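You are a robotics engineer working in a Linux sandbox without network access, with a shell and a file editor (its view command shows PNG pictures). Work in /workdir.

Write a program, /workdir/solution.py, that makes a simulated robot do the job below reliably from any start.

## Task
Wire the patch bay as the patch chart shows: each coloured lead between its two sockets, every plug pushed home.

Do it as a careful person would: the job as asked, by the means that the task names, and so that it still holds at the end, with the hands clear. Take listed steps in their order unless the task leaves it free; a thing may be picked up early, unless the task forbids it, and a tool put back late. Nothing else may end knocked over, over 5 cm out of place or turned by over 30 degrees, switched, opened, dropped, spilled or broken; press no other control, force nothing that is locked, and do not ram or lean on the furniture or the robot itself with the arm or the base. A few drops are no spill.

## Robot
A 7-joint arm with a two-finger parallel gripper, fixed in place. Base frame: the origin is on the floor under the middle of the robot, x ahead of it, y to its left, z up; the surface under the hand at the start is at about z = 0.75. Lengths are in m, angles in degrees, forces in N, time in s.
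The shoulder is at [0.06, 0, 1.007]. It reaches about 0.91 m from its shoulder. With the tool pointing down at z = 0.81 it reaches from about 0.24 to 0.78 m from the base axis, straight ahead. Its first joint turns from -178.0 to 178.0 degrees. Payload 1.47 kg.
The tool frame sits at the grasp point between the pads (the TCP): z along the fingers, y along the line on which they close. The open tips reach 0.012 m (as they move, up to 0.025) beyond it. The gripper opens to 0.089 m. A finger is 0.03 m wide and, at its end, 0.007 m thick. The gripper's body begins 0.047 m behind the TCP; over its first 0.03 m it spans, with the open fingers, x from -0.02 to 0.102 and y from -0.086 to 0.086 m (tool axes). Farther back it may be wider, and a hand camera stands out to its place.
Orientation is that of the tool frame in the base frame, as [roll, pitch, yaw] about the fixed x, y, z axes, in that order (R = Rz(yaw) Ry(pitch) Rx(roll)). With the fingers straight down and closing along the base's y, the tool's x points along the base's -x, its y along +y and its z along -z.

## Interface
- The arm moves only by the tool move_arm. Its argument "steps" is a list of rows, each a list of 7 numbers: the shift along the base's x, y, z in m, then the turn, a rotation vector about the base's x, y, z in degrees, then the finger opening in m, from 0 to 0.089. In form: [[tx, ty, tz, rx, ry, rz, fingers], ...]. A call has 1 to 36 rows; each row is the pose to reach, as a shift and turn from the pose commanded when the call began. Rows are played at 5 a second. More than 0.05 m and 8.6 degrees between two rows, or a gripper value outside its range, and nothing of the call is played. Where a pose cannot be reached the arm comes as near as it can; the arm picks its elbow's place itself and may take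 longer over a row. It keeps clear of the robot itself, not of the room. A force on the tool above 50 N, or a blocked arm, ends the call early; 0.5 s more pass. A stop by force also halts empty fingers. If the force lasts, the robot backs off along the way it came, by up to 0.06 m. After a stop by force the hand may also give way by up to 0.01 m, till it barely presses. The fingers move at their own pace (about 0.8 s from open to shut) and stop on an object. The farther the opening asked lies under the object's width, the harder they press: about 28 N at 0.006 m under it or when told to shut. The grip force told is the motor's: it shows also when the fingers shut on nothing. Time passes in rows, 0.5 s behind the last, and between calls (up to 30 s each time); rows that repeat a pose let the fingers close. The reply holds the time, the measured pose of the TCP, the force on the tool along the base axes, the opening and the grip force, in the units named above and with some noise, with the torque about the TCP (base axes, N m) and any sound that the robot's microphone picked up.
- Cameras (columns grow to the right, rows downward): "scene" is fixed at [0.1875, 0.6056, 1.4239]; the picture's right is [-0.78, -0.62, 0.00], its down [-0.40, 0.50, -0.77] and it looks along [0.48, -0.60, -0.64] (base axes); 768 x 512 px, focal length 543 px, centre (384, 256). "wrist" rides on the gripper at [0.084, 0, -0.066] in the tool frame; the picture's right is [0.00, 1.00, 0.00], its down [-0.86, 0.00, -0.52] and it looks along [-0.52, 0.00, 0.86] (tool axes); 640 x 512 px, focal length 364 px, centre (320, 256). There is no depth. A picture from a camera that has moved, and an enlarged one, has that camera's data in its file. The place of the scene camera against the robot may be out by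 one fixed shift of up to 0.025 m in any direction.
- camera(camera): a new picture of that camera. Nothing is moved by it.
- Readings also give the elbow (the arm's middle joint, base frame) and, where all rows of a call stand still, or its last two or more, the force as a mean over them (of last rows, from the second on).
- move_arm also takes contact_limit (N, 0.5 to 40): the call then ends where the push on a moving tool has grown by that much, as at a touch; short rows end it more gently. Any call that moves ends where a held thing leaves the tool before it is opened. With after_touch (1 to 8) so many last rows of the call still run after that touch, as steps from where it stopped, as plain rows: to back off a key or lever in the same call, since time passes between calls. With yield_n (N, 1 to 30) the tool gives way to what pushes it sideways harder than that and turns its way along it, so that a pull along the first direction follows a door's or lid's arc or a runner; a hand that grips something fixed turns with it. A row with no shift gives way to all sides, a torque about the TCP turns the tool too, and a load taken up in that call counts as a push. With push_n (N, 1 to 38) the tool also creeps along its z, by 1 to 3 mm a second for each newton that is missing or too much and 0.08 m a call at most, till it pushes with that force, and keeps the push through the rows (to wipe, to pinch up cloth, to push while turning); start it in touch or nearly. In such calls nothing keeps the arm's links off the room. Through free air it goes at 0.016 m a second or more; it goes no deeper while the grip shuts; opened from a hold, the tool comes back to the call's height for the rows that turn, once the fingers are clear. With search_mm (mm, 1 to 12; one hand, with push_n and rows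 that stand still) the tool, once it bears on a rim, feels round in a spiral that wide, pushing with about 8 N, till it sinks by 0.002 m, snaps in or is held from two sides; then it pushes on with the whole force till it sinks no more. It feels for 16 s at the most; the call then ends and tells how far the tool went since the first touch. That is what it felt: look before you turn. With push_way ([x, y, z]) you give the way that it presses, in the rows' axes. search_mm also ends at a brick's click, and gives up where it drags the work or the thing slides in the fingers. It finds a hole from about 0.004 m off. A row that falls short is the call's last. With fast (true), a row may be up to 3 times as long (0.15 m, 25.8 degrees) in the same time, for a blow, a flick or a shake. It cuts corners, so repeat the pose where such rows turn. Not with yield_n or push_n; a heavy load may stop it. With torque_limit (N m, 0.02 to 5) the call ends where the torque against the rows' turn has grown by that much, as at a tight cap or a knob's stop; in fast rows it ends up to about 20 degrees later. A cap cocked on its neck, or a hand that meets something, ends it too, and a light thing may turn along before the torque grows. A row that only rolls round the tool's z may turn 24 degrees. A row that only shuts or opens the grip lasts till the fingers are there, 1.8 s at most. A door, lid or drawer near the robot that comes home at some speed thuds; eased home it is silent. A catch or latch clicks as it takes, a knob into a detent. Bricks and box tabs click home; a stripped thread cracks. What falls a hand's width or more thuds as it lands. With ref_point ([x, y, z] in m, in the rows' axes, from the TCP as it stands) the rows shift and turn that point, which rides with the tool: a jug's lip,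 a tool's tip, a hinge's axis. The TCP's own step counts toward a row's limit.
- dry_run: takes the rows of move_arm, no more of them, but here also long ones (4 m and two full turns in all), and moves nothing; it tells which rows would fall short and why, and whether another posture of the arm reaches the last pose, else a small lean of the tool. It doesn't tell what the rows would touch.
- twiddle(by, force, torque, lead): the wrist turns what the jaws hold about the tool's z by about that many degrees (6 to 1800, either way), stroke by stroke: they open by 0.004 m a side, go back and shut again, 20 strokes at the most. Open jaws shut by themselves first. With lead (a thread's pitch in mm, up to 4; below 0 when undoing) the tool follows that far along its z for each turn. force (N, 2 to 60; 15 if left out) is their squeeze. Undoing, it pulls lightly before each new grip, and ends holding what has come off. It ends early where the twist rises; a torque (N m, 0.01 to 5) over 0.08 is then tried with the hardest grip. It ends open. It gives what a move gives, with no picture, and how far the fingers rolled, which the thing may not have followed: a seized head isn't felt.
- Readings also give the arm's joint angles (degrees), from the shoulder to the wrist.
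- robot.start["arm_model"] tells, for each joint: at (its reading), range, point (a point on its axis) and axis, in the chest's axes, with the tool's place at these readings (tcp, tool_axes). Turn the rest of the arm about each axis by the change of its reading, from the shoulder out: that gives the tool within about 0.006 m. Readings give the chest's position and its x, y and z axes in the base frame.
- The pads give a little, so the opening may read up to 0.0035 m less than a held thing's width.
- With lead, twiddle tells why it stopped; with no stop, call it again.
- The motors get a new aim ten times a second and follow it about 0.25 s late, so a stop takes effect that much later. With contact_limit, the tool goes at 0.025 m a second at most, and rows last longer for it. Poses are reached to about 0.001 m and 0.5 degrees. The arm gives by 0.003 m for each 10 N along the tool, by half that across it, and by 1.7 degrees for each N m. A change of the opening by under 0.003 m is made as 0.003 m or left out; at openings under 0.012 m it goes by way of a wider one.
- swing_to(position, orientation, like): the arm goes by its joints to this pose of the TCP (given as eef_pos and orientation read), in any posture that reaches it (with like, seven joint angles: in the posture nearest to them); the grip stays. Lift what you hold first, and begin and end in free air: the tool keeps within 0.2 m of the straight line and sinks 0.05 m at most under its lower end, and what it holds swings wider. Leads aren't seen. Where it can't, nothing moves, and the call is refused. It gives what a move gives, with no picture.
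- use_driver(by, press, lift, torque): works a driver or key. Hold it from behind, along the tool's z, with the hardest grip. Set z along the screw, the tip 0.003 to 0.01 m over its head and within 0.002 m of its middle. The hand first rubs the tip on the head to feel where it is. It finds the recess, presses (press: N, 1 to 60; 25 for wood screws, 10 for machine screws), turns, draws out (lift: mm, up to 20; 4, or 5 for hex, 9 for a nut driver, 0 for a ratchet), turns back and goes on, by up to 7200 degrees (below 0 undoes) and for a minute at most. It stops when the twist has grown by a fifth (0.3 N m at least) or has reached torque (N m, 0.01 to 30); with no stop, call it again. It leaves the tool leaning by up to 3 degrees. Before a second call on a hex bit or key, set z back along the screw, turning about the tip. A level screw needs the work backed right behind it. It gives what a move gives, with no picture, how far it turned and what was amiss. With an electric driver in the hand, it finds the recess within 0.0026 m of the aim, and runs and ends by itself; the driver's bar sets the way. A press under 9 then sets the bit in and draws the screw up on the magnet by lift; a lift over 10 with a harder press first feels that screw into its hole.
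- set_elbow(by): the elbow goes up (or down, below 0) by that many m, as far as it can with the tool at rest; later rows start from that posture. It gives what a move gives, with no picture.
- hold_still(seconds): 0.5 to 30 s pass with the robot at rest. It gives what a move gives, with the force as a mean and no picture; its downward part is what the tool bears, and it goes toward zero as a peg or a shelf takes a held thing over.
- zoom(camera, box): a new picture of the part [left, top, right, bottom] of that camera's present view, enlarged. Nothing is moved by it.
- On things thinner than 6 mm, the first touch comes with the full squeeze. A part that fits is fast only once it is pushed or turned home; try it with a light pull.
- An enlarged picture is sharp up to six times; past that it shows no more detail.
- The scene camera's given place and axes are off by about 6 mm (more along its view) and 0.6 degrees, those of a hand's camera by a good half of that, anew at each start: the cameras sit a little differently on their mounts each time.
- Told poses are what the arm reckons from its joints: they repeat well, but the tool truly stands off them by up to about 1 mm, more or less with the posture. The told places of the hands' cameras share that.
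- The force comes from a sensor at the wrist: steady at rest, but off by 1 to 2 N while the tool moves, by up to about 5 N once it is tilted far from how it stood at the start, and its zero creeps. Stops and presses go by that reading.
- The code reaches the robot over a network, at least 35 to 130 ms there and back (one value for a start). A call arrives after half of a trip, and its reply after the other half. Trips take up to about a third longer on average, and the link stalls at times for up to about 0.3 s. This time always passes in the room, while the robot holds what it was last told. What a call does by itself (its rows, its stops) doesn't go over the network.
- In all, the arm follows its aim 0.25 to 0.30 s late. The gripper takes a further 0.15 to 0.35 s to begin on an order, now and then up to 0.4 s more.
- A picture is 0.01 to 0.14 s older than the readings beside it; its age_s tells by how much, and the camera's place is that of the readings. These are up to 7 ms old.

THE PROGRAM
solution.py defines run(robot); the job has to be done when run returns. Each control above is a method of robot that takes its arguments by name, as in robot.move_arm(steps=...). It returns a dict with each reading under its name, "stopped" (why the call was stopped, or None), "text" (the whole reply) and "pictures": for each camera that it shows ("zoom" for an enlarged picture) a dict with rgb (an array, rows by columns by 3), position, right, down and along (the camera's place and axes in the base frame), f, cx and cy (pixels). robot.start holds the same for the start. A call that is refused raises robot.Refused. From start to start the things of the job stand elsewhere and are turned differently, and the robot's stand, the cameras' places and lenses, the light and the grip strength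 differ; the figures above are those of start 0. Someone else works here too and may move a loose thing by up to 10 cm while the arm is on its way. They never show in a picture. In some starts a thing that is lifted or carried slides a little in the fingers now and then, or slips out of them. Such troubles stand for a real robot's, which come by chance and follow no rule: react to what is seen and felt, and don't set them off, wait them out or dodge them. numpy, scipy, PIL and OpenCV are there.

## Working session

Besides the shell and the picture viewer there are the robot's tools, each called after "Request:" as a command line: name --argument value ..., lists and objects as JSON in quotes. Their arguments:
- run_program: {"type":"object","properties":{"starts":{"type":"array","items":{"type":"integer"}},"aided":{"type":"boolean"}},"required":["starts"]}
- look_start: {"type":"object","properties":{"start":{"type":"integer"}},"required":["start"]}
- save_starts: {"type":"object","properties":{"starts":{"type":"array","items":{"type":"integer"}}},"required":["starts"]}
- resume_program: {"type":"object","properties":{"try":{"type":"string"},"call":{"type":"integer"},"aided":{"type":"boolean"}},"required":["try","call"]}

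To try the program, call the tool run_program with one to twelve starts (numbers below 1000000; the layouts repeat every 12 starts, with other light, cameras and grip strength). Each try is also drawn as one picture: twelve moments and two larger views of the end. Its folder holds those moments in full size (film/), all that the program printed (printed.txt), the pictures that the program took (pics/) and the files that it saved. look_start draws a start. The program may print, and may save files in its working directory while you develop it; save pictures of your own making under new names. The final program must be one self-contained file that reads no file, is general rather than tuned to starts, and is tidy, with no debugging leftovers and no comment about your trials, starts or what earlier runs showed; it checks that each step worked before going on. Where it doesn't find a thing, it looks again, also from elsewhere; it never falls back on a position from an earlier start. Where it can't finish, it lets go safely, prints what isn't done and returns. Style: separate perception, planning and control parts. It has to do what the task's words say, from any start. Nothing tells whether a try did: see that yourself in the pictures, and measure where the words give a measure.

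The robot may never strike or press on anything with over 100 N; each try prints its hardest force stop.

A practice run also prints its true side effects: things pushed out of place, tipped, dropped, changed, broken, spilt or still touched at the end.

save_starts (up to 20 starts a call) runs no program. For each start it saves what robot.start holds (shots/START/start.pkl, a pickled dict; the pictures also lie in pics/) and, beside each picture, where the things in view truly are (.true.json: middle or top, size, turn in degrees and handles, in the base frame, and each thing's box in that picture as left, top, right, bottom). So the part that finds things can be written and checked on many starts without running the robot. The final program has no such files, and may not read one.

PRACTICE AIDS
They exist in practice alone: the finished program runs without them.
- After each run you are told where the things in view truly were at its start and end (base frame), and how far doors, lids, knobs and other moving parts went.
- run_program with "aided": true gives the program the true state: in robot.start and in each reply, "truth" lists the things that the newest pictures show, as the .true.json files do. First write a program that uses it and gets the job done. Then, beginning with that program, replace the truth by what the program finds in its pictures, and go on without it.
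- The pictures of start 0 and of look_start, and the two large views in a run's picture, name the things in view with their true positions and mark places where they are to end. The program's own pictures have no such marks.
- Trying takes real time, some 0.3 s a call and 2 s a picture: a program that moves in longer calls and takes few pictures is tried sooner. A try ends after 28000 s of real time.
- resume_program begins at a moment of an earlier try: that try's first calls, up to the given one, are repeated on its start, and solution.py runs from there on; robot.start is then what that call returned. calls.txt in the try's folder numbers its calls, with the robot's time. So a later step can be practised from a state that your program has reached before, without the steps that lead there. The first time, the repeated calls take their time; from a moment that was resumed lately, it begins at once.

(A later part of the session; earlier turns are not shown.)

```bash
cd /workdir && cat src/h_job.py | head -420
```

```text
# ---------------------------------------------------------------------------
# Control: looking round
# ---------------------------------------------------------------------------

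CALIBRATION_VIEWS = [(0.34, 0, 50), (0.28, -70, 45), (0.28, -70, 10), (0.24, 0, 20), (0.26, 130, -5), (0.28, 70, 35)]
INSPECTION_VIEWS = [(0.38, -60, 58), (0.36, -38, 55), (0.36, 38, 55), (0.38, 60, 58)]


class Scout:
    """Moves the empty hand about and keeps the picture of the room up to date."""

    def __init__(self, arm):
        self.arm = arm
        self.room = Room()
        self.patches, self.paper = [], None
        self.bay_disturbed = False

    def travel(self, goal, rest=0):
        """Go through free air; where a cord could catch on the hand, slowly and feeling for it."""
        arm, room = self.arm, self.room
        way = densify([arm.pose, *room.judge().route(arm.pose, goal, opening=max(arm.opening, JUST_OPEN))], 0.04)
        for wary, poses in itertools.groupby(way + [goal] * rest, room.among_cords):
            arm.move(*poses, **({"contact_limit": 8} if wary else {}))

    def go_home(self):
        try:
            self.travel(HOME)
        except OutOfReach:
            with suppress(OutOfReach):
                self.travel(Pose(HOME.position, *self.arm.pose.angles))
            self.arm.straighten(HOME)
        if self.arm.contorted:
            self.arm.straighten(HOME)

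    def look_from(self, pose, opening=WIDE_OPEN):
        self.travel(within_reach(pose), rest=2)
        self.arm.grip(opening)
        return self.arm.look()

    def sights(self, pictures, patch):
        return [Sight(picture, patch.rgb, self.paper) for picture in pictures]

    def find_bay(self):
        """Look for the bay from high above the table, then from the side."""
        room, self.bay_disturbed = self.room, False
        for y in (0, -0.2, 0.2):
            self.arm.move(Pose(np.array([0.5, y, 1.12]), 0.0, 35.0), rest=2)
            self.arm.grip(WIDE_OPEN)
            picture = self.arm.look()
            bay = follow_bay(picture, room.bay, room.free)
            if bay and picture.contains(picture.project(bay.to_base(1.3 * SOCKETS))).all():
                room.bay = bay
                return
        room.bay = room.bay or needed(locate_bay(self.arm.look_at_scene(), room.free), "the bay is nowhere to be seen")

    def study_bay(self):
        """Find the bay, and calibrate the hand camera on its sockets."""
        self.arm.move(HOME)
        self.arm.straighten(HOME)
        self.find_bay()
        pictures = [self.look_from(viewing(self.room.bay.origin, *view)) for view in CALIBRATION_VIEWS]
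        result = calibrate(pictures, locate_bay(pictures[0], self.room.free) or self.room.bay)
        self.arm.mount, self.room.bay = needed(result, "the pictures of the bay do not agree")

    def study_chart(self):
        for side, distance in [(0, 0.48), (0.15, 0.52), (-0.15, 0.52), (0, 0.42)]:
            picture = self.look_from(viewing(np.array([0.86, self.room.bay.origin[1] + side, 0.85]), distance, 60 * side, 70, 10))
            chart = locate_chart(picture)
            result = chart and read_chart(picture, chart)
            if result:
                self.patches, self.paper = result
                self.room.chart, self.room.loose = chart, {patch: [] for patch in self.patches}
                return
        raise Setback("the chart cannot be read")

    def loose_plugs(self, patch, pictures):
        standing = [Plug(self.room.bay.sockets[socket], -UP) for socket in patch.sockets if socket in self.room.filled]
        eye = pictures[0].origin
        return [plug for plug in find_plugs(self.sights(pictures, patch))
                if self.room.distances(plug.at(np.array([-0.03, 0, 0.028]))).min() > -0.003
                and all(norm(np.cross(other.middle - eye, unit(plug.middle - eye))) > 0.015 for other in standing)]

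    def look_over(self, spot):
        """Look down on a spot and note the loose plugs round it; gives those that show, by patch."""
        room, seen = self.room, {}
        if self.arm.contorted or self.bay_disturbed:
            self.go_home()
        if self.bay_disturbed:
            self.find_bay()
        picture = self.look_from(plan_overview(room, spot, self.arm.pose))
        bay = follow_bay(picture, room.bay, room.free)
        if bay and norm(bay.sockets - room.bay.sockets).max() > 0.01:
            self.find_bay()
        for patch in self.patches:
            count = len(room.empty(patch))
            seen[patch] = self.loose_plugs(patch, [picture])[:count] if count else []
            unseen = [plug for plug in room.loose[patch] if all(norm(plug.middle - new.middle) > 0.025 for new in seen[patch])]
            unseen.sort(key=lambda plug: -norm(plug.middle - spot))
            room.loose[patch] = (seen[patch] + unseen)[:count]
        return seen

    def find(self, patch):
        """The lead's loose plugs, freshly seen: first where they should be, then all over the table."""
        hints, count = [plug.middle for plug in self.room.loose[patch]], len(self.room.empty(patch))
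        centre = np.mean(hints or SWEEP, 0)
        found = []
        for spot in [centre] + hints[:2 * (len(hints) > 1)] + sorted(SWEEP, key=lambda spot: norm(spot - centre)):
            seen = self.look_over(spot)[patch]
            found = seen + [plug for plug in found if all(norm((plug.middle - new.middle)[:2]) > 0.025 for new in seen)]
            if len(found) >= count:
                break
        self.room.loose[patch] = found[:count]
        return found[:count]

    def inspect(self):
        """Check from several sides which sockets have their plugs; tells whether anything was not as noted."""
        room = self.room
        self.go_home()
        self.find_bay()
        pictures, self.arm.heard_pop = [], False
        for distance, yaw, pitch in INSPECTION_VIEWS:
            pictures.append(self.look_from(viewing(room.bay.origin, distance, azimuth(room.bay.origin - SHOULDER) + yaw, pitch, 17)))
            self.go_home()
        bare = [socket for picture in pictures for socket in sight_sockets(picture, room.bay, 0.004)[0]]
        before = set(room.filled), set(room.home)
        for patch in self.patches:
            sights = self.sights(pictures, patch)
            for socket in patch.sockets:
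                height = standing_height(sights, room.bay.sockets[socket])
                if height is None and bare.count(socket) > 1:
                    room.note_unplugged(socket)
                elif height is not None and socket not in bare and (height > 0.0025 or socket not in room.filled):
                    room.note_standing(socket, patch, height)
        return before != (set(room.filled), set(room.home))


# ---------------------------------------------------------------------------
# Control: handling leads and plugs
# ---------------------------------------------------------------------------

HELD_PLUG_BOX = [220, 180, 420, 510]
ENTER_FORCE, PUSH_HOME_FORCE, MOST_PULL = 11.0, 23.0, 22.0
UNHOOKING_TURNS = [(0, 30), (0, -75), (-70, 20), (70, 20), (0, 65), (-70, -60), (70, -60), (0, 0)]


class Hand:
    """Picks plugs up, lays leads out and plugs them in. `held` is the plug in the fingers, in the tool frame."""

    def __init__(self, scout):
        self.scout, self.arm, self.room = scout, scout.arm, scout.room
        self.patch, self.held, self.came_from = None, None, None
        self.snagged, self.freed = set(), set()
        self.sweeps = itertools.cycle((20, 90, 160, 55, -20, 125))

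    def close_in(self, patch, plug, plan):
        """Bring the fingers just short of the grasp that `plan` gives, following the plug if it shifts; gives plug and grasp."""
        arm, scout = self.arm, self.scout
        poses = plan_close_looks(self.room, needed(plan(plug), "no room to grasp the plug"))
        arm.grip(ROUND_PLUG)
        pictures = [scout.look_from(pose, ROUND_PLUG) for pose in poses]
        for _ in range(4):
            nearest = cheapest([(norm(seen.middle - plug.middle), seen) for seen in scout.loose_plugs(patch, pictures)], 0.06)
            self.room.note_moved(patch, plug, needed(nearest, "the plug is not where it was"))
            plug, grasp = nearest, needed(plan(nearest), "no room to grasp the plug")
            pictures = [scout.look_from(grasp.backed(0.035), ROUND_PLUG)]
            if still_there(*scout.sights(pictures, patch), plug):
                return plug, grasp
        raise Setback("the plug keeps shifting")

    def shut_on(self, plug, grasp):
        arm = self.arm
        arm.move_until_touch(grasp, 0.007)
        arm.grip(0)
        if not arm.holds_barrel:
            raise Setback("the fingers missed the barrel")
        held = plug.inside(arm.measured)
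        self.held = Plug(held.front * [1, 0, 1], unit(held.way * [1, 0, 1]))

    def make_room(self, plug):
        """Sweep a plug's neighbours aside by spreading the fingers round its cord."""
        arm = self.arm
        behind = grasp_pose(self.room, plug, arm.pose.yaw, arm.pose.pitch, -0.052)
        arm.grip(ROUND_CORD)
        arm.move(behind.backed(0.035), step=0.01, contact_limit=5)
        arm.move_until_touch(behind, 0.01)
        arm.grip(0.075)
        arm.move(behind.backed(0.06), step=0.01, contact_limit=7)

    def pick_up(self, patch, plug, plan):
        plug, grasp = self.close_in(patch, plug, plan)
        if hemmed_in(self.room, plug):
            self.make_room(plug)
            self.scout.look_over(plug.middle)
            plug, grasp = self.close_in(patch, min(self.room.loose[patch], key=lambda seen: norm(seen.middle - plug.middle)), plan)
        self.shut_on(plug, grasp)
        self.room.note_moved(patch, plug, None)
        self.patch, self.came_from = patch, plug

    def regrip(self):
        """Change to the inserting grasp while the plug rests on the table; the loosened fingers keep it from springing away."""
        arm, plug = self.arm, self.held.outside(self.arm.measured)
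        for _ in range(4):
            grasp = needed(plan_inserting_grasp(self.room, plug), "no room to change the grasp")
            arm.grip(LOOSE)
            arm.move(*plan_leaning_back(self.room, arm.pose, grasp), step=0.003, contact_limit=7)
            self.shut_on(plug, grasp)
            plug = self.check_hold(doubt=5)
            if fit_to_insert(self.held):
                return
        raise Setback("the plug does not come to lie right in the fingers")

    def let_go(self, opening, distance):
        """Open the fingers and draw them straight back, out of any loop of cord."""
        arm, self.held = self.arm, None
        arm.grip(opening)
        for pose in arm.pose.backed(0.035), within_reach(arm.pose.backed(distance)):
            with suppress(OutOfReach):
                arm.move(pose, step=0.01, contact_limit=7)

    def leave(self):
        self.room.note_moved(self.patch, None, self.held.outside(self.arm.pose))
        self.let_go(ROUND_PLUG, 0.06)

    def put_down(self, overturn=0):
        """Rest the held plug in front of the bay if its other end is plugged in, else back where it was."""
        anchors = [socket for socket in self.patch.sockets if socket in self.room.filled]
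        places = tethered_places(self.room.bay, anchors[0]) if anchors else [self.came_from]
        way, end = plan_putting_down(self.room, self.arm.pose, self.held, places, overturn)
        self.arm.move(*way, step=0.02, contact_limit=7)
        self.arm.move_until_touch(end, 0.015)

    def hoist(self, other_end):
        try:
            self.arm.move(*plan_hoisting(self.room, self.arm.pose, self.held, other_end), step=0.02, contact_limit=5)
        except Setback:
            if self.arm.holding:
                self.snagged.add(self.patch)
            raise

    def slide_out(self):
        """Draw the held lead along the table, out from between the cords of others that it would hook if lifted."""
        start, way = self.arm.pose.shifted(0.006 * UP), heading(azimuth(self.came_from.way))
        with suppress(Setback):
            self.arm.move(start, plan_sweep(self.room, start, self.held, way, 0.16), step=0.02, contact_limit=4)

    def pull_up(self):
        """Pull a cord upwards until it hangs slack."""
        arm, slack = self.arm, 0
        while slack < 2 or arm.pose.position[2] < TABLE_Z + HANG_HEIGHT + 0.02:
            arm.move(pulled_on(arm.pose, arm.force), step=0.005, rest=2)
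            slack = slack + 1 if arm.force[2] > -3.5 else 0
            if norm(arm.force) > MOST_PULL or arm.pose.position[2] > TABLE_Z + CORD_LENGTH + 0.27:
                raise Setback("the cord is stuck")

    def draw_out(self, entry):
        """Free the held plug's cord from under the bay."""
        with suppress(OutOfReach):
            self.arm.move(*plan_drawing_out(self.arm.pose, self.held, entry), step=0.01, rest=2)
        self.pull_up()

    def lay(self, plan_place, side):
        place = plan_place(self.room, self.patch, side)
        way, end = plan_laying(self.room, self.arm.pose, self.held, place, side)
        self.room.loose[self.patch], self.came_from = [partner(place, side)], place
        self.arm.move(*way, step=0.016, contact_limit=6)
        self.arm.move_until_touch(end, 0.015)
        self.leave()

    def is_trapped(self, patch):
        """Whether the lead's cord seems to run under the bay."""
        margin = 0.03 if patch in self.snagged else -0.01
        return patch not in self.freed and any(cord_entry(self.room.bay, plug, margin) is not None for plug in self.room.loose[patch])

    def move_lead(self, patch, plug, plan_place):
        """Lift a lead by this plug and lay it where `plan_place` says."""
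        room, trapped = self.room, self.is_trapped(patch)
        self.pick_up(patch, plug, lambda seen: plan_lifting_grasp(room, seen, best_pitch=30 if trapped else 10))
        entry, others = cord_entry(room.bay, self.came_from, 0.06), room.loose[patch]
        if trapped and entry is not None:
            self.scout.bay_disturbed = True
            self.draw_out(entry)
        elif crossed(room, patch, self.came_from):
            self.slide_out()
            self.hoist(self.arm.pose.position)
        else:
            self.hoist((others or [plug])[0].middle)
        self.freed.add(patch)
        self.lay(plan_place, inner_side(self.came_from, others))

    def check_hold(self, in_socket=False, doubt=1):
        """Measure anew how the plug sits in the fingers; gives it in the base frame. In a socket it may be partly hidden."""
        held = measure_held(self.arm.look(HELD_PLUG_BOX), self.arm.measured, self.held, in_socket, doubt)
        if held is None and not in_socket:
            raise Setback("the plug does not show between the fingers")
        self.held = held or self.held
        return self.held.outside(self.arm.measured)

    def take_aim(self, socket):
        """Bring the tip just over the socket, going by pictures that show both; gives the place of the hole."""
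        arm = self.arm
        for _ in range(3):
            bay = needed(refine_bay(arm.look(), self.room.bay), "the sockets are not where they were")
            plug, hole = self.check_hold(), bay.sockets[socket]
            settled = angle_between(plug.way, -UP) < 5 and norm((plug.tip - hole)[:2]) < 0.006
            if angle_between(self.held.way, UP) > 60:
                raise Setback("the plug has turned in the fingers")
            arm.move(aimed(self.held, hole + (0.003 if settled else 0.01) * UP, arm.pose.yaw), step=0.004, rest=3, contact_limit=8)
            if settled:
                break
        return hole

    def clear_hole(self, hole):
        """Drag any cord away from the hole with the plug's tip, each time in another direction."""
        arm, way = self.arm, heading(self.room.bay.yaw + next(self.sweeps))
        over = aimed(self.held, hole + 0.0012 * UP, arm.pose.yaw)
        start, end = over.shifted(-0.014 * way), plan_sweep(self.room, over, self.held, way, 0.07)
        with suppress(Setback):
            arm.move(start.shifted(0.01 * UP), start, end, step=0.005, contact_limit=5)
        arm.move(arm.pose.shifted(0.03 * UP), over.shifted(0.03 * UP), over.shifted(0.01 * UP), step=0.005, rest=2, contact_limit=8)

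    def enter(self, socket, obstructed=False):
        """Feel the held plug into the socket, far enough for it to stand by itself."""
        arm = self.arm
        for attempt in range(3):
            hole = self.take_aim(socket)
            if attempt or obstructed:
                self.clear_hole(hole)
                hole = self.take_aim(socket)
            above, zero = arm.pose, arm.force[2]
            arm.push_down(ENTER_FORCE + zero, 3, search_mm=4 + attempt)
            if 0.006 < above.position[2] - arm.pose.position[2] < 0.018:
                arm.push_down(ENTER_FORCE + zero, 5, plan_rocking(arm.pose, hole), yield_n=1)
                arm.push_down(1 + zero, 5, yield_n=1)
            plug = self.check_hold(in_socket=True)
            if plug.tip[2] < hole[2] - 0.008 and norm((plug.tip - hole)[:2]) < 0.008:
                self.room.note_standing(socket, self.patch, plug.front[2] - hole[2])
                return hole
            arm.move(arm.pose.raised_to(above.position[2] + 0.005), above.shifted(0.01 * UP), step=0.004, rest=2, contact_limit=15)
        raise Setback("the plug does not enter the socket")

    def grasp_standing(self, socket, hole, lift=0.0):
        """Shut the fingers on the plug in the socket, or above its barrel; gives the force reading at rest."""
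        arm, height = self.arm, self.room.standing[socket]
        self.patch, self.held = self.room.filled[socket], None
        arm.grip(JUST_OPEN)
        arm.move_until_touch(plan_pressing_grasp(self.room, hole, height + lift, arm.pose.yaw), 0.008, limit=7)
        arm.move(arm.pose, rest=2)
        zero = arm.force[2]
        arm.grip(0)
        if not arm.holding:
            self.room.note_unplugged(socket)
            raise Setback("the plug has fallen out of the socket")
        self.held = Plug(hole + height * UP, -UP).inside(arm.measured)
        return zero

    def press_home(self, socket, hole):
        """Push the standing plug in: by its barrel and, if the fingers slide on that, by its shoulder."""
        arm = self.arm
        for lift, force in [(0, PUSH_HOME_FORCE), (0.03, PUSH_HOME_FORCE + 7)]:
            zero = self.grasp_standing(socket, hole, lift)
            snapped = arm.push_down(force + zero, 14, yield_n=1) or arm.push_down(force + zero + 5, 8, yield_n=1)
            arm.push_down(1 + zero, 8, yield_n=1)
            height = self.check_hold(in_socket=True).front[2] - hole[2]
            if height < (0.0026 if snapped else 0.0015):
                del self.room.standing[socket]
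                break
            self.room.standing[socket] = height
            if height < 0.007:
                break
        self.let_go(JUST_OPEN, 0.2)

    def insert(self, socket):
        arm, room = self.arm, self.room
        arm.move(*plan_carry(room, socket, arm.pose, self.held), step=0.02, rest=1, contact_limit=7)
        hole = self.enter(socket)
        room.loose[self.patch] = tethered_places(room.bay, socket)[:len(room.empty(self.patch))]
        self.press_home(socket, hole)

    def insert_first(self, patch, plug):
        self.arm.straighten(plan_poising(plug))
        self.pick_up(patch, plug, lambda seen: plan_inserting_grasp(self.room, seen))
        self.insert(patch.sockets[0])

    def insert_second(self, patch, plug):
        """A plug that can only be taken the wrong way round is merely laid better."""
        self.arm.straighten(plan_poising(plug))
        self.pick_up(patch, plug, lambda seen: plan_lifting_grasp(self.room, seen, tethered=True, best_pitch=-20))
        self.put_down(overturn=60)
        if self.held.way[0] < 0:
            self.leave()
            self.withdraw()
        else:
            self.regrip()
            self.insert(patch.sockets[1])

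    def approach(self, socket):
        """Bring the empty hand near the plug in a socket."""
        arm, room = self.arm, self.room
        grasp = plan_pressing_grasp(room, room.bay.sockets[socket], room.standing.setdefault(socket, 0.0), room.bay.yaw + 90)
        if norm(arm.pose.position - grasp.position) > 0.08:
            self.scout.go_home()
            arm.grip(JUST_OPEN)
            self.scout.travel(grasp.backed(0.08))

    def press_again(self, socket):
        self.approach(socket)
        self.press_home(socket, self.room.bay.sockets[socket])

    def unplug(self, socket):
        arm, room = self.arm, self.room
        self.approach(socket)
        self.grasp_standing(socket, room.bay.sockets[socket])
        arm.move(arm.pose.shifted((0.04 - room.standing[socket]) * UP), step=0.002, rest=2, contact_limit=MOST_PULL)
        room.note_unplugged(socket)
        arm.heard_pop = False
        self.came_from = plan_lane(room, self.patch, LEFT)

    def reseat(self, socket):
        """Take out a plug that would not go home, clear its socket and put it in again."""
        self.unplug(socket)
```

```bash
cd /workdir && sed -n 420,560p src/h_job.py; cat src/e_room.py
```

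```text
        self.unplug(socket)
        self.press_home(socket, self.enter(socket, obstructed=True))

    def withdraw(self):
        """Take the empty hand clear. If a cord has caught on it, try again with the hand turned in one way after another."""
        arm, yaw = self.arm, self.arm.pose.yaw
        for turned, pitch in UNHOOKING_TURNS:
            with suppress(Setback):
                with suppress(OutOfReach):
                    arm.move(*plan_withdrawal(arm.pose), step=0.02, contact_limit=6)
                return
            way = plan_slackening(needed(self.room.bay, "the hand is blocked"), arm.pose, yaw + turned, pitch)
            with suppress(Setback):
                arm.move(*way, step=0.01, contact_limit=6)
        self.pull_up()

    def recover(self):
        """Get the hand empty and clear after a setback."""
        arm = self.arm
        self.scout.bay_disturbed = True
        in_socket = self.patch and any(socket in self.room.standing for socket in self.patch.sockets)
        with suppress(Setback):
            if arm.holding and self.held and not in_socket:
                self.put_down()
        if self.held and not in_socket:
            self.room.note_moved(self.patch, None, lying(*arm.pose.to_base(self.held.middle)[:2], arm.pose.yaw))
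        with suppress(Setback):
            self.let_go(max(arm.opening, JUST_OPEN), 0.12)
        with suppress(Setback):
            self.withdraw()
        with suppress(Setback):
            self.scout.go_home()


# ---------------------------------------------------------------------------
# Control: the job
# ---------------------------------------------------------------------------

MOST_SECONDS = 6500


class Job:
    def __init__(self, robot):
        self.scout = Scout(Arm(robot))
        self.hand, self.room = Hand(self.scout), self.scout.room
        self.parkings = []

    def attempt(self, step, *arguments):
        try:
            step(*arguments)
            return True
        except Setback as setback:
            print(f"Setback: {setback}.")
            self.hand.recover()
            return False

    def move_lead(self, patch, plugs, plan_place, tries):
        plugs = easiest_first(self.room, plugs)
        if not plugs:
            raise Setback("no plug of the lead can be reached")
        self.hand.move_lead(patch, plugs[tries % len(plugs)], plan_place)

    def hinders(self, other, patch):
        """Whether another lead has to be moved before this one is wired."""
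        if other is patch or len(self.room.empty(other)) < 2 or self.parkings.count(other) >= 4:
            return False
        return self.hand.is_trapped(other) or any(in_the_way(self.room.bay, patch.sockets[0], plug) for plug in self.room.loose[other])

    def park(self, other, patch):
        plugs = self.scout.find(other)
        if self.hinders(other, patch):
            self.parkings.append(other)
            self.move_lead(other, plugs, plan_parking, self.parkings.count(other) - 1)

    def advance(self, patch, tries):
        """Take the next step with a lead; `tries` counts the steps since a plug last went home or came out."""
        room, hand, (first, second) = self.room, self.hand, patch.sockets
        for socket in patch.sockets:
            if socket in room.standing:
                presses = 2 if room.standing[socket] > 0.007 else 1
                return hand.press_again(socket) if tries % 3 < presses else hand.reseat(socket)
        plugs, empty = self.scout.find(patch), room.empty(patch)
        for other in 2 * self.scout.patches:
            if self.hinders(other, patch):
                self.attempt(self.park, other, patch)
                plugs = self.scout.find(patch)
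        if len(plugs) < len(empty) and self.scout.inspect():
            return None
        if len(empty) == 2:
            plug = ready_plug(room, first, plugs, strictly=tries < 2) if tries % 5 < 4 else None
            return hand.insert_first(patch, plug) if plug else self.move_lead(patch, plugs, plan_lane, tries)
        if empty == [second] and plugs and tries < 5 and plan_lifting_grasp(room, plugs[0], tethered=True):
            return hand.insert_second(patch, plugs[0])
        hand.unplug(first if empty == [second] else second)
        hand.hoist(room.bay.sockets[empty[0]])
        return hand.lay(plan_lane, LEFT if empty == [second] else RIGHT)

    def wire(self, patch):
        tries = 0
        for _ in range(24):
            before = self.room.home
            if before.issuperset(patch.sockets) or self.scout.arm.reading["time_s"] > MOST_SECONDS:
                return
            self.attempt(self.advance, patch, tries)
            tries = tries + 1 if self.room.home == before else 0

    def survey(self):
        for spot in SWEEP:
            self.scout.look_over(spot)

    def unfinished(self):
        return [patch for patch in work_order(self.scout.patches) if not self.room.home.issuperset(patch.sockets)]

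    def work(self):
        for step in (self.scout.study_bay, self.scout.study_chart, self.survey):
            if not any(self.attempt(step) for _ in range(3)):
                print("Not done: no lead has been wired.")
                return
        for _ in range(5):
            for patch in self.unfinished():
                if not self.scout.arm.heard_pop:
                    self.wire(patch)
            self.attempt(self.scout.inspect)
            if not self.unfinished():
                break
        self.attempt(self.scout.travel, HOME)
        print("\n".join(f"Not done: {patch.name}." for patch in self.unfinished()) or "All leads are wired.")


def run(robot):
    Job(robot).work()
# ---------------------------------------------------------------------------
# Planning: room for the hand
# ---------------------------------------------------------------------------

SHOULDER = np.array([0.06, 0.0, 1.007])
CAMERA, CAMERA_TILT = np.array([0.084, 0.0, -0.066]), 31.2
WIDE_OPEN, ROUND_PLUG, JUST_OPEN, LOOSE, ROUND_CORD = 0.089, 0.026, 0.021, 0.019, 0.009
BAY_HALF = np.array([0.075, 0.159])
CORD_LENGTH = 0.33
HOME = Pose(np.array([0.44, 0.0, 1.08]), 0.0, 20.0)


@cache
def hand_points(opening):
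    """Points all over the hand. Each part runs between two rectangles (x from, x to, y from, y to, z), in mm."""
    h = 500 * opening
    parts = [(5, (-16, 16, h, h + 7, 25), (-16, 16, h, h + 7, -17)),
             (6, (-9, 9, h + 13, h + 13, 14), (-9, 9, h + 13, h + 13, -17)),
             (9, (-15, 15, h, h + 18, -18), (-14, 14, h, min(h + 53, 86), -46)),
             (16, (-22, 22, 0, 52, -47), (-38, 38, 0, 50, -155)),
             (25, (-40, 40, 0, 53, -170), (-40, 40, 0, 40, -190)),
             (40, (-55, 55, 0, 55, -220), (-65, 65, 0, 65, -290)),
             (12, (-56, -32, 0, 20, -83), (-56, -32, 0, 20, -122)),
             (9, (95, 102, 0, 13, -68), (77, 108, 0, 13, -82)),
             (9, (77, 108, 0, 13, -82), (90, 115, 0, 13, -100)),
             (9, (80, 88, 0, 6, -90), (32, 40, 0, 6, -130))]
    points = []
    for spacing, first, last in parts:
        def spaced(low, high):
            return np.linspace(low, high, int(np.ceil(np.max(np.abs(np.subtract(high, low))) / spacing)) + 1)

        for x0, x1, y0, y1, z in spaced(first, last):
            points += itertools.product(spaced(x0, x1), spaced(y0, y1), [z])
    return np.vstack([points, np.multiply(points, [1, -1, 1])]) / 1000


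def box_distance(local, low, high):
    beyond = np.maximum(np.subtract(low, local), np.subtract(local, high))
    return norm(np.maximum(beyond, 0)) + np.minimum(beyond.max(-1), 0)


def overreach(pose):
    """By how much the pose lies outside the arm's comfortable range."""
    offset = pose.to_local(SHOULDER) + [0, 0, 0.247]
    wrist = np.hypot(np.hypot(*offset[:2]) - 0.076, offset[2])
    return max(wrist - 0.635, 0.19 - wrist, 0.0)


def within_reach(pose):
    """The pose, drawn in towards the robot if need be."""
    poses = [pose.shifted(-back * heading(azimuth(pose.position))) for back in np.arange(0, 0.15, 0.01)]
    return cheapest([(overreach(option), option) for option in poses])


@dataclass
class Room:
    """What is known about the table: the bay, the chart, each lead's loose plugs, the lead in each socket,
    and how high those plugs stand that are in a socket but not home."""
    bay: Bay = None
    chart: Frame = None
    loose: dict = field(default_factory=dict)
    filled: dict = field(default_factory=dict)
    standing: dict = field(default_factory=dict)

    @property
    def home(self):
        return set(self.filled) - set(self.standing)

    @property
    def free(self):
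        return [socket for socket in range(len(SOCKETS)) if socket not in self.filled]

    def empty(self, patch):
        return [socket for socket in patch.sockets if socket not in self.filled]

    def other_plugs(self, patch):
        return [plug for other, plugs in self.loose.items() if other is not patch for plug in plugs]

    def note_moved(self, patch, old, new):
        self.loose[patch] = [plug for plug in self.loose[patch] + [new] if plug is not old and plug is not None]

    def note_standing(self, socket, patch, height):
        self.filled[socket], self.standing[socket] = patch, height

    def note_unplugged(self, socket):
        self.filled.pop(socket, None)
        self.standing.pop(socket, None)

    def floor(self, point):
        """The height of what a thing at this point lies on."""
        local = self.bay.to_local(point)
        return self.bay.origin[2] if np.all(np.abs(local[:2]) < BAY_HALF + 0.015) and local[2] > 0 else TABLE_Z

    def distances(self, points, top=0.0):
        """From each point to the chart or to the bay, taken as reaching up to `top` over its face."""
        boxes = [(self.bay, [*-BAY_HALF, -0.2], [*BAY_HALF, top]), (self.chart, [-0.008, -0.225, 0], [0.2, 0.225, 0.315])]
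        return np.min([np.ones(len(points))] + [box_distance(frame.to_local(points), *box) for frame, *box in boxes if frame], 0)

    def among_cords(self, pose):
        return any(norm(pose.position - self.bay.sockets[socket]) < 0.24 for socket in self.filled)

    def cords(self, apart_from):
        """Points about where the cords of inserted plugs rise and arch."""
        points, share = [], np.linspace(0, 1, 25)[:, None]
        for patch in dict.fromkeys(self.filled.values()):
            plugs = [Plug(self.bay.sockets[socket], -UP) for socket in patch.sockets if socket in self.filled] + self.loose[patch]
            start, end = plugs[0].tail, plugs[:2][-1].tail
            rise = 0.44 * np.sqrt(max(CORD_LENGTH ** 2 - 1.2 * norm(end - start) ** 2, 0))
            if all(norm(plug.middle - apart_from) > 0.013 for plug in plugs):
                points += list(start + (end - start) * np.sin(share * np.pi / 2) ** 2 + rise * np.sin(share * np.pi) * UP)
        return points

    def judge(self, apart_from=SHOULDER):
        """A judge of poses in the room as it is now, leaving out the plug at the given point.

        The stiff stub of cord over an inserted plug counts as part of the plug."""
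        plugs = [(plug, 0.042) for plugs in self.loose.values() for plug in plugs]
        plugs += [(Plug(self.bay.sockets[socket], -UP), 0.078) for socket in self.filled]
        points = [point for plug, length in plugs if norm(plug.middle - apart_from) > 0.013 for point in plug.at(np.arange(-length, 0.027, 0.006))]
        on_bay = self.bay and 0 < apart_from[2] - self.bay.origin[2] < 0.015
        return Judge(self, points, self.cords(apart_from), -0.005 if on_bay else 0.0)


class Judge:
    """Rates poses of the hand: 0 is free, about 1 grazes something, more collides."""

    def __init__(self, room, plug_points, cord_points, bay_top):
        self.room, self.bay_top = room, bay_top
        self.plugs, self.cords = (cKDTree(np.reshape(points, (-1, 3))) for points in (plug_points, cord_points))

    def cost(self, pose, opening=ROUND_PLUG, margin=0.01, held=None):
        local = hand_points(opening)
        points = pose.to_base(local if held is None else np.vstack([local, held.at(np.linspace(-0.03, 0.034, 9))]))
        plug_gap = self.plugs.query(points, distance_upper_bound=0.05)[0].min() - BARREL_RADIUS
        cord_gap = self.cords.query(points, distance_upper_bound=0.05)[0].min()
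        gaps = np.array([self.room.distances(points, self.bay_top).min(), plug_gap])
        sunk = max(TABLE_Z - 0.001 - points[:, 2].min(), 0)
        return (np.maximum(1 - gaps / margin, 0) ** 2).sum() + 0.4 * ramp(cord_gap, 0.03, 0) + 300 * (sunk + overreach(pose))

    def way_cost(self, poses, **options):
        return max(self.cost(pose, **options) for pose in densify(poses, 0.025, 12))

    def route(self, start, goal, **options):
        """Waypoints through free air from one pose to another."""
        def inward(pose):
            return pose.shifted([min(0.42 - pose.position[0], 0), 0, 0])

        ways = [[goal], [start.raised_to(goal.position[2]), goal.raised_to(start.position[2]), goal]]
        for z in (0.88, 0.96, 1.03, 1.1):
            first, last = start.raised_to(z), goal.raised_to(z)
            ways += [[first, last, goal], [inward(first), inward(last), goal], [first, inward(first), inward(last), last, goal]]
        unavoidable = max(self.cost(pose, margin=0.025, **options) for pose in (start, goal))
        costs = []
        for way in ways:
            costs.append(self.way_cost([start, *way], margin=0.025, **options))
            if costs[-1] <= unavoidable + 0.1:
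                return way
        return ways[int(np.argmin(costs))]
```

```bash
cd /workdir && cat src/f_plans.py
```

```text
# ---------------------------------------------------------------------------
# Planning: views, grasps and ways
# ---------------------------------------------------------------------------

PAD_CORNERS = np.array([[-0.015, 0, 0.025], [0.015, 0, 0.025]])
LANE, HANG_HEIGHT, NEAREST_X = -0.2, 0.43, 0.26
LEFT, RIGHT = 1, -1
LAYING_WAY = [(0.07, 0.1, HANG_HEIGHT), (0.07, 0.1, 0.36), (-0.04, 0.05, 0.28), (-0.1, 0, 0.16), (-0.04, 0, 0.08), (0, 0, 0.03), (0, 0, 0.012)]
SWEEP = [np.array([x, y, LYING_Z]) for x, y in [(0.45, 0), (0.45, -0.36), (0.68, -0.36), (0.68, 0), (0.68, 0.36), (0.45, 0.36)]]


def within_wrist_range(yaw, position):
    """The same yaw, counted so that the last joint can reach it."""
    return azimuth(position) + 10 + wrap(yaw - azimuth(position) - 10)


def viewing(point, distance, yaw, pitch, above_centre=0.0):
    """The pose in which the hand camera has the point that many degrees above the middle of its picture."""
    angle = np.radians(CAMERA_TILT - above_centre)
    return Pose.placing(CAMERA + distance * np.array([-np.sin(angle), 0, np.cos(angle)]), point, yaw, pitch)


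def plan_overview(room, point, now):
    """A pose near the present one from which the point shows from well above."""
    judge, options = room.judge(), []
    for yaw, pitch in itertools.product(range(-135, 136, 45), (-5, 10, 25, 40)):
        pose = viewing(point, 0.38, yaw, pitch, 12)
        ray = pose.to_base(CAMERA) - point
        hidden = room.distances(point + np.linspace(0.05, 0.5, 8)[:, None] * ray).min() < 0.01
        turning = abs(yaw - now.yaw) + abs(yaw - azimuth(point)) * 1.1
        options.append((judge.cost(pose, WIDE_OPEN, 0.04) + hidden + angle_between(ray, UP) / 60 + turning / 400, pose))
    return cheapest(options)


def resting(room, pose):
    """The pose, raised if need be so that the pads stay off the table and the bay."""
    corners = pose.to_base(PAD_CORNERS)
    return pose.shifted(max(room.floor(corners.mean(0)) + 0.0007 - corners[:, 2].min(), 0) * UP)


def grasp_pose(room, plug, yaw, pitch, along):
    """The pose in which the ends of the pads take the plug `along` its axis, as deep as what it lies on allows."""
    way = plug.way @ Pose(plug.front, yaw, pitch).axes
    under = np.cross(way, [0, 1, 0]) * np.sign(way[0])
    corner = PAD_CORNERS[(PAD_CORNERS @ under).argmax()]
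    for depth in np.arange(0.009, 0.004, -0.0005):
        line = corner - depth * under + np.linspace(-0.04, 0.04, 161)[:, None] * way
        covered = line[np.all(np.abs(line[:, ::2]) <= PAD_CORNERS[1, ::2], axis=1)]
        pose = Pose.placing(covered.mean(0), plug.at(along), yaw, pitch)
        if pose.to_base(PAD_CORNERS)[:, 2].min() > room.floor(plug.middle) + 0.0005:
            break
    return pose


def grasp_cost(judge, pose):
    return max(judge.cost(pose.backed(distance), margin=0.006) for distance in (0, 0.015, 0.04, 0.08))


def plan_inserting_grasp(room, plug):
    """A grasp from behind with the camera over the tip, so that the plug can be turned tip down and aimed."""
    judge, options = room.judge(plug.middle), []
    for slant in (37, 41, 45):
        pose = grasp_pose(room, plug, azimuth(plug.way) % 360, 90 - slant - plug.droop, -0.022)
        options.append((grasp_cost(judge, pose) + (slant - 37) / 30, pose))
    return cheapest(options, 1.1)


def fit_to_insert(held):
    """Whether the pads hold enough of the barrel, at a slant that leaves the hand room over the bay."""
    barrel = held.at(np.linspace(-BARREL_LENGTH, 0, 35))
    covered = np.all(np.abs(barrel[:, ::2]) <= PAD_CORNERS[1, ::2], axis=1)
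    straight = 25 < angle_between(held.way, UP) < 48 and abs(held.way[1]) < 0.1
    return straight and covered.sum() >= 8 and ((PAD_CORNERS - held.front) @ held.way).max() < 0.006


def plan_leaning_back(room, now, grasp):
    """The way from one grasp on a lying plug to another, with the pads just off the table."""
    return [resting(room, now.towards(grasp, share)).shifted(0.001 * UP) for share in (0.25, 0.5, 0.75, 1)]


def plan_poising(plug):
    """A pose high over a plug in front of the bay, in which the arm can take up a good posture for inserting it."""
    x, y, _ = plug.at(-0.08)
    return Pose(np.array([np.clip(x, 0.38, 0.5), y, 1.06]), 100.0, 20.0)


def plan_close_looks(room, grasp):
    """Two poses over a grasp for a stereo look at the plug, upright if there is room for that."""
    judge, options = room.judge(), []
    for k, pitch in enumerate((np.clip(grasp.pitch, -10, 20), grasp.pitch)):
        over = Pose(grasp.position + 0.015 * UP, grasp.yaw, pitch)
        poses = [over.shifted(over.axes @ [-0.005, 0.03 * side, -0.09]) for side in (-1, 1)]
        options.append((max(map(judge.cost, poses)) + 0.3 * k, poses))
    return cheapest(options)


def plan_lifting_grasp(room, plug, tethered=False, best_pitch=10):
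    """A grasp from above.

    A tethered plug is never wound the other way. The camera is over its tip if possible, else well above its cord."""
    judge, options = room.judge(plug.middle), []
    for side, pitch, along in itertools.product((180, 0) if tethered else (180, 0, 360), range(-30, 51, 10), (-0.017, -0.007, -0.027)):
        yaw = azimuth(plug.way) % 360 - side
        if abs(yaw - azimuth(plug.front)) < (210 if tethered else 195):
            pose = grasp_pose(room, plug, yaw, pitch, along)
            awkward = abs(yaw - azimuth(plug.front)) / 400 + abs(pitch - best_pitch) / 200 + 15 * abs(along + 0.017)
            end_on = ramp(abs(unit(plug.middle - pose.backed(0.05).to_base(CAMERA)) @ plug.way), 0.78, 1)
            over_cord = (tethered and side > 0) * (2 + 1.5 * ramp(pitch, 30, -10))
            options.append((grasp_cost(judge, pose) + awkward + 2 * end_on + over_cord, pose))
    return cheapest(options, 5.5 if tethered else 4.0)


def hemmed_in(room, plug):
    """Whether another plug lies too close beside this one for a finger to get between them."""
    return any(0.008 < norm(other.middle - plug.middle) < 0.023 for plugs in room.loose.values() for other in plugs)


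def easiest_first(room, plugs):
    """Those of the plugs that can be lifted, the one with most room round it first."""
    grasps = [(plug, plan_lifting_grasp(room, plug)) for plug in plugs]
    costs = [(room.judge(plug.middle).cost(grasp, margin=0.03), plug) for plug, grasp in grasps if grasp]
    return [plug for _, plug in sorted(costs, key=lambda option: option[0])]


def work_order(patches):
    """From the far end of the numbered row towards socket 1, so that the hand can always lean over empty sockets."""
    return sorted(patches, key=lambda patch: -(patch.sockets[0] % 8))


def lying(x, y, facing):
    return Plug(np.array([x, y, LYING_Z]) + heading(facing) * BARREL_LENGTH / 2, heading(facing))


def lane_place(bay, out, across, facing):
    """A plug lying in front of the bay."""
    x, y, _ = bay.to_base([out, across, 0])
    return lying(max(x, 0.29), y, bay.yaw + facing)


def in_the_way(bay, socket, plug):
    """Whether a plug lies where the lead for this socket is to be laid out."""
    out, across, _ = bay.to_local(plug.middle) - SOCKETS[socket] * [0, 1, 0]
    return -0.31 < out < -BAY_HALF[0] and -0.15 < across < 0.19


def inner_side(plug, others):
    """On which side of a plug its cord doubles back: it keeps the shape of a hairpin."""
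    return RIGHT if others and np.cross(plug.way, others[0].middle - plug.middle)[2] < 0 else LEFT


def partner(place, side):
    """Where the other plug of a hairpin lies."""
    return Plug(place.front + 0.06 * side * np.cross(UP, place.way), place.way)


def legs(plugs):
    """Points along plugs and the straight parts of their cords."""
    return np.array([plug.at(np.linspace(0, -0.2, 11)) for plug in plugs]).reshape(-1, 3)


def crossed(room, patch, plug):
    """Whether another lead seems to lie across the cord of this plug."""
    return norm(legs(room.other_plugs(patch))[:, None] - legs([plug] + room.loose[patch])).min(initial=1) < 0.015


def least_crowded(room, patch, places, side):
    """Of the places for a lead's held plug, one of the first where the lead keeps away from everything else."""
    others, options = np.reshape([plug.middle for plug in room.other_plugs(patch)], (-1, 1, 3)), []
    for k, place in enumerate(places):
        points = legs([place, partner(place, side)])
        gaps = np.minimum(norm(others - points).min(0, initial=1), 1.5 * room.distances(points))
        options.append((ramp(gaps, 0.09, 0) ** 2 @ np.tile([3, 2, 1] + [0.5] * 8, 2) + 0.3 * k / len(places), place))
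    return cheapest(options)


def plan_lane(room, patch, side):
    """Where to lay a plug so that its lead lies in front of the bay with both tips towards socket 1.

    From there both plugs go in without twisting the cord, and its loop leans away from the free sockets."""
    shifts = sorted(itertools.product((0, -0.03), (0, 0.03, -0.03)), key=norm)
    across = SOCKETS[patch.sockets[0], 1] + 0.085 + 0.01 * side
    return least_crowded(room, patch, [lane_place(room.bay, LANE + 0.035 * side + out, across + along, 100 - 5 * side)
                                       for out, along in shifts], side)


def plan_parking(room, patch, side):
    """Where to lay a plug so that its lead is out of the way, to one side of the bay."""
    places = [lying(x, room.bay.origin[1] + across, facing * np.sign(across))
              for across in (-0.37, 0.37, -0.44, 0.44, -0.51, 0.51) for x in (0.35, 0.42) for facing in (180, 135)]
    places = [place for place in places if abs(room.bay.to_local(place.middle)[1]) > 0.35 and abs(place.middle[1]) < 0.53]
    return least_crowded(room, patch, places, side)


def ready_plug(room, socket, plugs, strictly):
    """The plug to put into the socket if it lies right for that (strictly: its whole lead), else None."""
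    def in_lane(plug):
        out, across, _ = room.bay.to_local(plug.middle) - SOCKETS[socket]
        return -0.36 < out < -0.14 and -0.02 < across < 0.17 and 55 < wrap(azimuth(plug.way) - room.bay.yaw) < 165

    plugs = sorted(filter(in_lane, plugs), key=lambda plug: -room.bay.to_local(plug.middle)[0])
    if strictly and (len(plugs) < 2 or inner_side(plugs[0], plugs[1:]) != LEFT):
        return None
    return next((plug for plug in plugs[:1 if strictly else 2] if plan_inserting_grasp(room, plug)), None)


def tethered_places(bay, socket):
    """Places in front of the bay for the loose plug of a lead whose other plug is in the socket."""
    return [lane_place(bay, out, SOCKETS[socket, 1] + across, 103) for out in (-0.18, -0.2) for across in (0.03, 0.06, 0)]


def laid_down(room, held, place):
    """The pose that lays a held plug flat at a place."""
    slope = np.degrees(np.arctan(held.way[2] / held.way[0]))
    yaw = within_wrist_range(azimuth(place.way) + (180 if held.way[0] < 0 else 0), place.front)
    return resting(room, Pose.placing(held.middle, place.middle + 0.002 * UP, yaw, np.clip(slope, -35, 55)))


def plan_putting_down(room, now, held, places, overturn):
    """The way that takes a held plug to the best of the places with its cord trailing.

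    A plug that has far to turn goes `overturn` degrees beyond its place first, because its cord springs back."""
    judge, options = room.judge(), []
    ends = [laid_down(room, held, place) for place in places]
    end = cheapest([(judge.cost(pose, margin=0.03, held=held) + 0.02 * k, pose) for k, pose in enumerate(ends)])
    spin = end.yaw - now.yaw
    beyond = Pose.placing(held.tail, end.to_base(held.tail), end.yaw + overturn * np.sign(spin) * (abs(spin) > 65), end.pitch)
    for height in (0.025, 0.05, 0.08, 0.12, 0.16, 0.22):
        lift = max(LYING_Z + height - now.to_base(held.middle)[2], 0.015)
        way = [now.shifted(lift * UP), beyond.shifted(height * UP), end.shifted(height * UP)]
        options.append((judge.way_cost(way, held=held) + 4 * height, way + [end.shifted(0.012 * UP)]))
    return cheapest(options), end


def hanging(room, held, point, yaw, pitch):
    """The pose within reach, and clear of the bay, in which the held lead hangs free nearest to a point."""
    spots = np.array(list(itertools.product(np.arange(0.3, 0.63, 0.02), np.arange(-0.46, 0.47, 0.02), [TABLE_Z])))
    spots = spots[room.distances(spots) > 0.07]
    poses = [Pose.placing(held.at(-0.06), spot + HANG_HEIGHT * UP, yaw, pitch) for spot in spots]
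    return cheapest([(norm(spot - point) + 30 * overreach(pose), pose) for spot, pose in zip(spots, poses)])


def plan_hoisting(room, grasp, held, other_end):
    """The way that lifts a lead off the table, so that it sweeps nothing along when it is carried."""
    pitch = np.clip(grasp.pitch, 0, 30)
    return [grasp.shifted(0.08 * UP), hanging(room, held, (grasp.position + other_end) / 2, grasp.yaw, pitch)]


def plan_laying(room, now, held, place, side):
    """The way that carries a hanging lead round the bay, sets its lower plug down and lays it as a hairpin."""
    end = laid_down(room, held, place)
    offsets = LAYING_WAY @ np.array([place.way, side * np.cross(UP, place.way), UP])
    way = [within_reach(end.shifted(offset)) for offset in offsets]
    fronts = [room.bay.to_base([LANE, room.bay.to_local(pose.position)[1], 0]) for pose in (now, way[0])]
    corners = [hanging(room, held, front, *now.towards(end, share).angles[:2]) for front, share in zip(fronts, (0.3, 1))]
    return corners + way, end


def cord_entry(bay, plug, margin=-0.01):
    """Where the plug's cord meets the bay if it goes straight on; None if it passes by more than the margin."""
    line = plug.at(-np.arange(0.04, 0.17, 0.002))
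    gaps = box_distance(bay.to_local(line)[:, :2], -BAY_HALF, BAY_HALF)
    return line[np.maximum(gaps, 0).argmin()] if gaps.min() < margin and line[:, 2].max() < TABLE_Z + 0.04 else None


def plan_drawing_out(grasp, held, entry):
    """The swing that stands a trapped cord up at the bay's edge."""
    middle = grasp.to_base(held.middle)
    axis = unit(np.cross(middle - entry, UP))
    return [Pose.placing(held.middle, entry + 0.98 * turn(axis, angle) @ (middle - entry), grasp.yaw,
                         grasp.pitch + angle * np.sign(held.way[0])) for angle in (15, 30, 45, 60, 72)]


def pulled_on(pose, force):
    """The next pose in pulling a cord up. It gives way sideways, so as not to drag the bay, as far as the arm reaches."""
    way = 0.02 * UP + np.clip(0.004 * force, -0.012, 0.012) * [1, 1, 0] * (force[2] < -2.5)
    return within_reach(Pose(pose.position + way, pose.yaw, 0.93 * pose.pitch))


def plan_withdrawal(now):
    """The way up and to the middle, without turning the hand."""
    return [within_reach(pose) for pose in (now.raised_to(HOME.position[2]), Pose(HOME.position, *now.angles))]


def plan_slackening(bay, now, yaw, pitch):
    """The way that slackens a cord between the bay and the hand, and then turns the hand."""
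    anchor = cheapest([(norm(socket - now.position), socket) for socket in bay.sockets])
    slack = now.shifted(0.05 * unit(anchor - now.position)).raised_to(min(now.position[2], anchor[2] + 0.1))
    return [slack, Pose(slack.position, yaw, pitch)]


def aimed(held, point, yaw):
    """The pose that has the held plug upright with its tip at the point."""
    return Pose.placing(held.tip, point, yaw, -np.degrees(np.arctan2(held.way[0], held.way[2])))


def tilted(held, point, yaw, droop):
    """The pose that has the held plug's tail at the point and its tip that many degrees downwards."""
    return Pose.placing(held.tail, point, yaw, aimed(held, point, yaw).pitch + 90 - droop)


def plan_lean(room, socket, held):
    """The yaw towards which the hand can lean while it inserts the held plug: towards socket 1 if there is room."""
    judge, options = room.judge(), []
    for turned in range(0, 96, 5):
        pose = aimed(held, room.bay.sockets[socket] - 0.02 * UP, room.bay.yaw + 90 + turned)
        hidden = judge.plugs.query(pose.to_base(np.linspace(CAMERA, held.front, 12)))[0].min() < 0.015
        options.append((judge.cost(pose, JUST_OPEN) + judge.cost(pose.backed(0.05), JUST_OPEN) + 3 * hidden + turned / 60, pose.yaw))
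    return cheapest(options)


def plan_carry(room, socket, grasp, held):
    """The way of a plug from the table round those already in, to just above its socket."""
    bay, goal, yaw = room.bay, SOCKETS[socket], plan_lean(room, socket, held)
    near = goal + 0.04 * heading(yaw - bay.yaw)
    return [grasp.shifted(0.03 * UP), tilted(held, bay.to_base([-0.13, near[1] + 0.01, 0.08]), yaw, 45),
            tilted(held, bay.to_base(near + 0.1 * UP), yaw, 70), aimed(held, bay.to_base(goal + 0.014 * UP), yaw)]


def plan_sweep(room, start, held, way, farthest):
    """The pose up to which the held plug can be drawn along a level way."""
    judge = room.judge()
    ends = [(share, start.shifted(share * farthest * way)) for share in (1, 0.85, 0.7, 0.5, 0.3, 0)]
    return cheapest([(judge.way_cost([start, end], margin=0.005, held=held) + 30 * max(NEAREST_X - end.to_base(held.front)[0], 0)
                      - 0.7 * share, end) for share, end in ends])


def plan_rocking(now, hole):
    """Small steps that tip the hand a little to and fro about the hole."""
    tilts = [(0, 0, 0), (0, -5, 0), (0, -3, -3), (0, -3, 3), (0, 0, 0)]
    return densify([Pose.placing(now.to_local(hole), hole, *(now.angles + tilt)) for tilt in tilts], 0.01, 1.0)


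def plan_pressing_grasp(room, hole, height, yaw):
    """A grasp on a standing plug whose axis runs through the tool's centre, so that pushing does not tilt it."""
    judge, options = room.judge(Plug(hole, -UP).middle), []
    for turned, pitch in itertools.product((0, -15, 15, -30, 30, -60, 60, 90), (-35, -25, -15)):
        home = Pose(hole + 0.035 * UP, yaw + turned, pitch)
        if home.yaw < 200:
            options.append((judge.cost(home, JUST_OPEN, 0.005) + abs(turned) / 100 + abs(pitch + 35) / 60, home.shifted(height * UP)))
    return cheapest(options)
```

```bash
cd /workdir && cat src/a_geometry.py; cat dev/b.sh dev/x1.py; ls dev
```

```text
"""Wires a patch bay as its chart shows."""
import itertools
from contextlib import suppress
from dataclasses import dataclass, field
from functools import cache, cached_property

import cv2
import numpy as np
from scipy import ndimage
from scipy.optimize import least_squares
from scipy.spatial import cKDTree
from scipy.spatial.transform import Rotation

# ---------------------------------------------------------------------------
# Geometry
# ---------------------------------------------------------------------------

UP = np.array([0.0, 0.0, 1.0])
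TABLE_Z = 0.75


def unit(v):
    v = np.asarray(v, float)
    return v / (np.linalg.norm(v, axis=-1, keepdims=True) + 1e-12)


def norm(v):
    return np.linalg.norm(v, axis=-1)


def turn(axis, degrees):
    return Rotation.from_rotvec(np.asarray(axis, float) * degrees, degrees=True).as_matrix()


def heading(degrees):
    return np.array([np.cos(np.radians(degrees)), np.sin(np.radians(degrees)), 0.0])


def azimuth(v):
    return float(np.degrees(np.arctan2(v[1], v[0])))


def wrap(degrees):
    return (degrees + 180.0) % 360.0 - 180.0


def angle_between(a, b):
    return float(np.degrees(np.arccos(np.clip(unit(a) @ unit(b), -1, 1))))


def cheapest(options, limit=np.inf):
    """The choice of the (cost, choice) pair that costs least; None if all cost more than the limit."""
    cost, choice = min(options, key=lambda option: option[0], default=(np.inf, None))
    return choice if cost <= limit else None


@dataclass
class Frame:
    origin: np.ndarray
    axes: np.ndarray

    @property
    def yaw(self):
        return azimuth(self.axes[:, 0])

    def to_base(self, local):
        return self.origin + np.asarray(local) @ self.axes.T

    def to_local(self, points):
        return (points - self.origin) @ self.axes


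class Picture:
    """A picture with its pinhole camera; `mount` corrects the camera's told place and axes."""

    def __init__(self, data, mount=None):
        self.rgb = np.ascontiguousarray(data["rgb"], np.uint8)
        self.f = data["f"]
        self.centre = np.array([data["cx"], data["cy"]]) - 0.5
        self.told_origin = np.array(data["position"], float)
        axes = np.column_stack([data["right"], data["down"], data["along"]])
        self.told_axes = Rotation.from_matrix(axes).as_matrix()
        self.remount(np.zeros(6) if mount is None else mount)

    def remount(self, mount):
        self.origin = self.told_origin + self.told_axes @ mount[:3]
        self.axes = self.told_axes @ Rotation.from_rotvec(mount[3:]).as_matrix()

    def depth(self, points):
        return (points - self.origin) @ self.axes[:, 2]

    def project(self, points):
        local = (points - self.origin) @ self.axes
        return self.centre + self.f * local[..., :2] / np.maximum(local[..., 2:], 1e-4)

    def rays(self, pixels):
        flat = (np.asarray(pixels, float) - self.centre) / self.f
        return flat @ self.axes[:, :2].T + self.axes[:, 2]

    def on_level(self, pixels, z):
        rays = self.rays(pixels)
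        return self.origin + rays * ((z - self.origin[2]) / np.minimum(rays[..., 2:], -1e-3))

    def contains(self, pixels, margin=0):
        size = np.array(self.rgb.shape[1::-1]) - 1
        return np.all((pixels >= margin) & (pixels <= size - margin), axis=-1)

    def sample(self, points, image=None):
        """Values of the picture (or of a map laid over it) where the points appear."""
        return sample(self.rgb if image is None else image, self.project(points))


def sample(image, pixels):
    """Bilinear look-up of an image at an array of pixel positions."""
    flat = np.clip(pixels, -1e4, 1e4).astype(np.float32).reshape(-1, 2)
    count = len(flat)
    grid = np.pad(flat, ((0, -count % 256), (0, 0))).reshape(-1, 256, 2)
    values = cv2.remap(image, grid, None, cv2.INTER_LINEAR, borderMode=cv2.BORDER_REPLICATE)
    return values.reshape((-1,) + image.shape[2:])[:count].reshape(pixels.shape[:-1] + image.shape[2:])


@dataclass
class Pose:
    """A pose of the tool. Yaw is the azimuth of its camera side, counted on through full turns;
    at zero pitch the fingers point down, and with more pitch they point towards the camera side."""
    position: np.ndarray
    yaw: float
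    pitch: float = 0.0
    roll: float = 0.0

    @property
    def angles(self):
        return np.array([self.yaw, self.pitch, self.roll], float)

    @cached_property
    def axes(self):
        return Rotation.from_euler("ZYX", [self.yaw, -self.pitch, self.roll + 180], degrees=True).as_matrix()

    @staticmethod
    def placing(local, point, *angles):
        """The pose with these angles that brings a point of the tool frame to a point of the room."""
        return Pose(point - Pose(point, *angles).axes @ local, *angles)

    @staticmethod
    def read(reading, near_yaw):
        roll, pitch, yaw = reading["orientation"]
        return Pose(np.array(reading["eef_pos"]), near_yaw + wrap(yaw - near_yaw), -pitch, wrap(roll - 180))

    def to_base(self, local):
        return self.position + np.asarray(local) @ self.axes.T

    def to_local(self, points):
        return (points - self.position) @ self.axes

    def shifted(self, shift):
        return Pose(self.position + shift, *self.angles)

    def backed(self, distance):
        return self.shifted(-distance * self.axes[:, 2])

    def raised_to(self, z):
        return self.shifted(max(z - self.position[2], 0) * UP)

    def towards(self, other, share):
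        angles = self.angles + share * (other.angles - self.angles)
        return Pose(self.position + share * (other.position - self.position), *angles)


def densify(poses, step, degrees=8.0):
    """The way through the poses, without the first, in steps of limited length and turn."""
    way = []
    for start, end in zip(poses, poses[1:]):
        change = np.abs(end.angles - start.angles)
        spin = np.hypot(change[0] + change[2], change[1])
        count = int(max(norm(end.position - start.position) / step, spin / degrees)) + 1
        way += [start.towards(end, (k + 1) / count) for k in range(count)]
    return way


#!/bin/bash
cd /workdir; if [ "$1" = final ]; then cat src/*.py > solution.py; else cat src/*.py dev/trace.py $1 dev/log.py > solution.py; fi; python3 -m py_compile solution.py
MOST_TIME=4200; MOST_SETBACKS=12
b.sh
base.py
c1.py
e1.py
e10.py
e2.py
e3.py
e4.py
e5.py
e6.py
e7.py
e8.py
e9.py
ed.py
film.py
kin.py
lib.py
log.py
m.py
mv.py
rod.py
sb.sh
snaps.py
st.py
sub.py
t.sh
t1.py
t10.py
t11.py
t12.py
t13.py
t2.py
t3.py
t4.py
t5.py
t6.py
t7.py
t8.py
t9.py
tint.py
tr.sh
trace.py
x1.py
x2.py
x3.py
```

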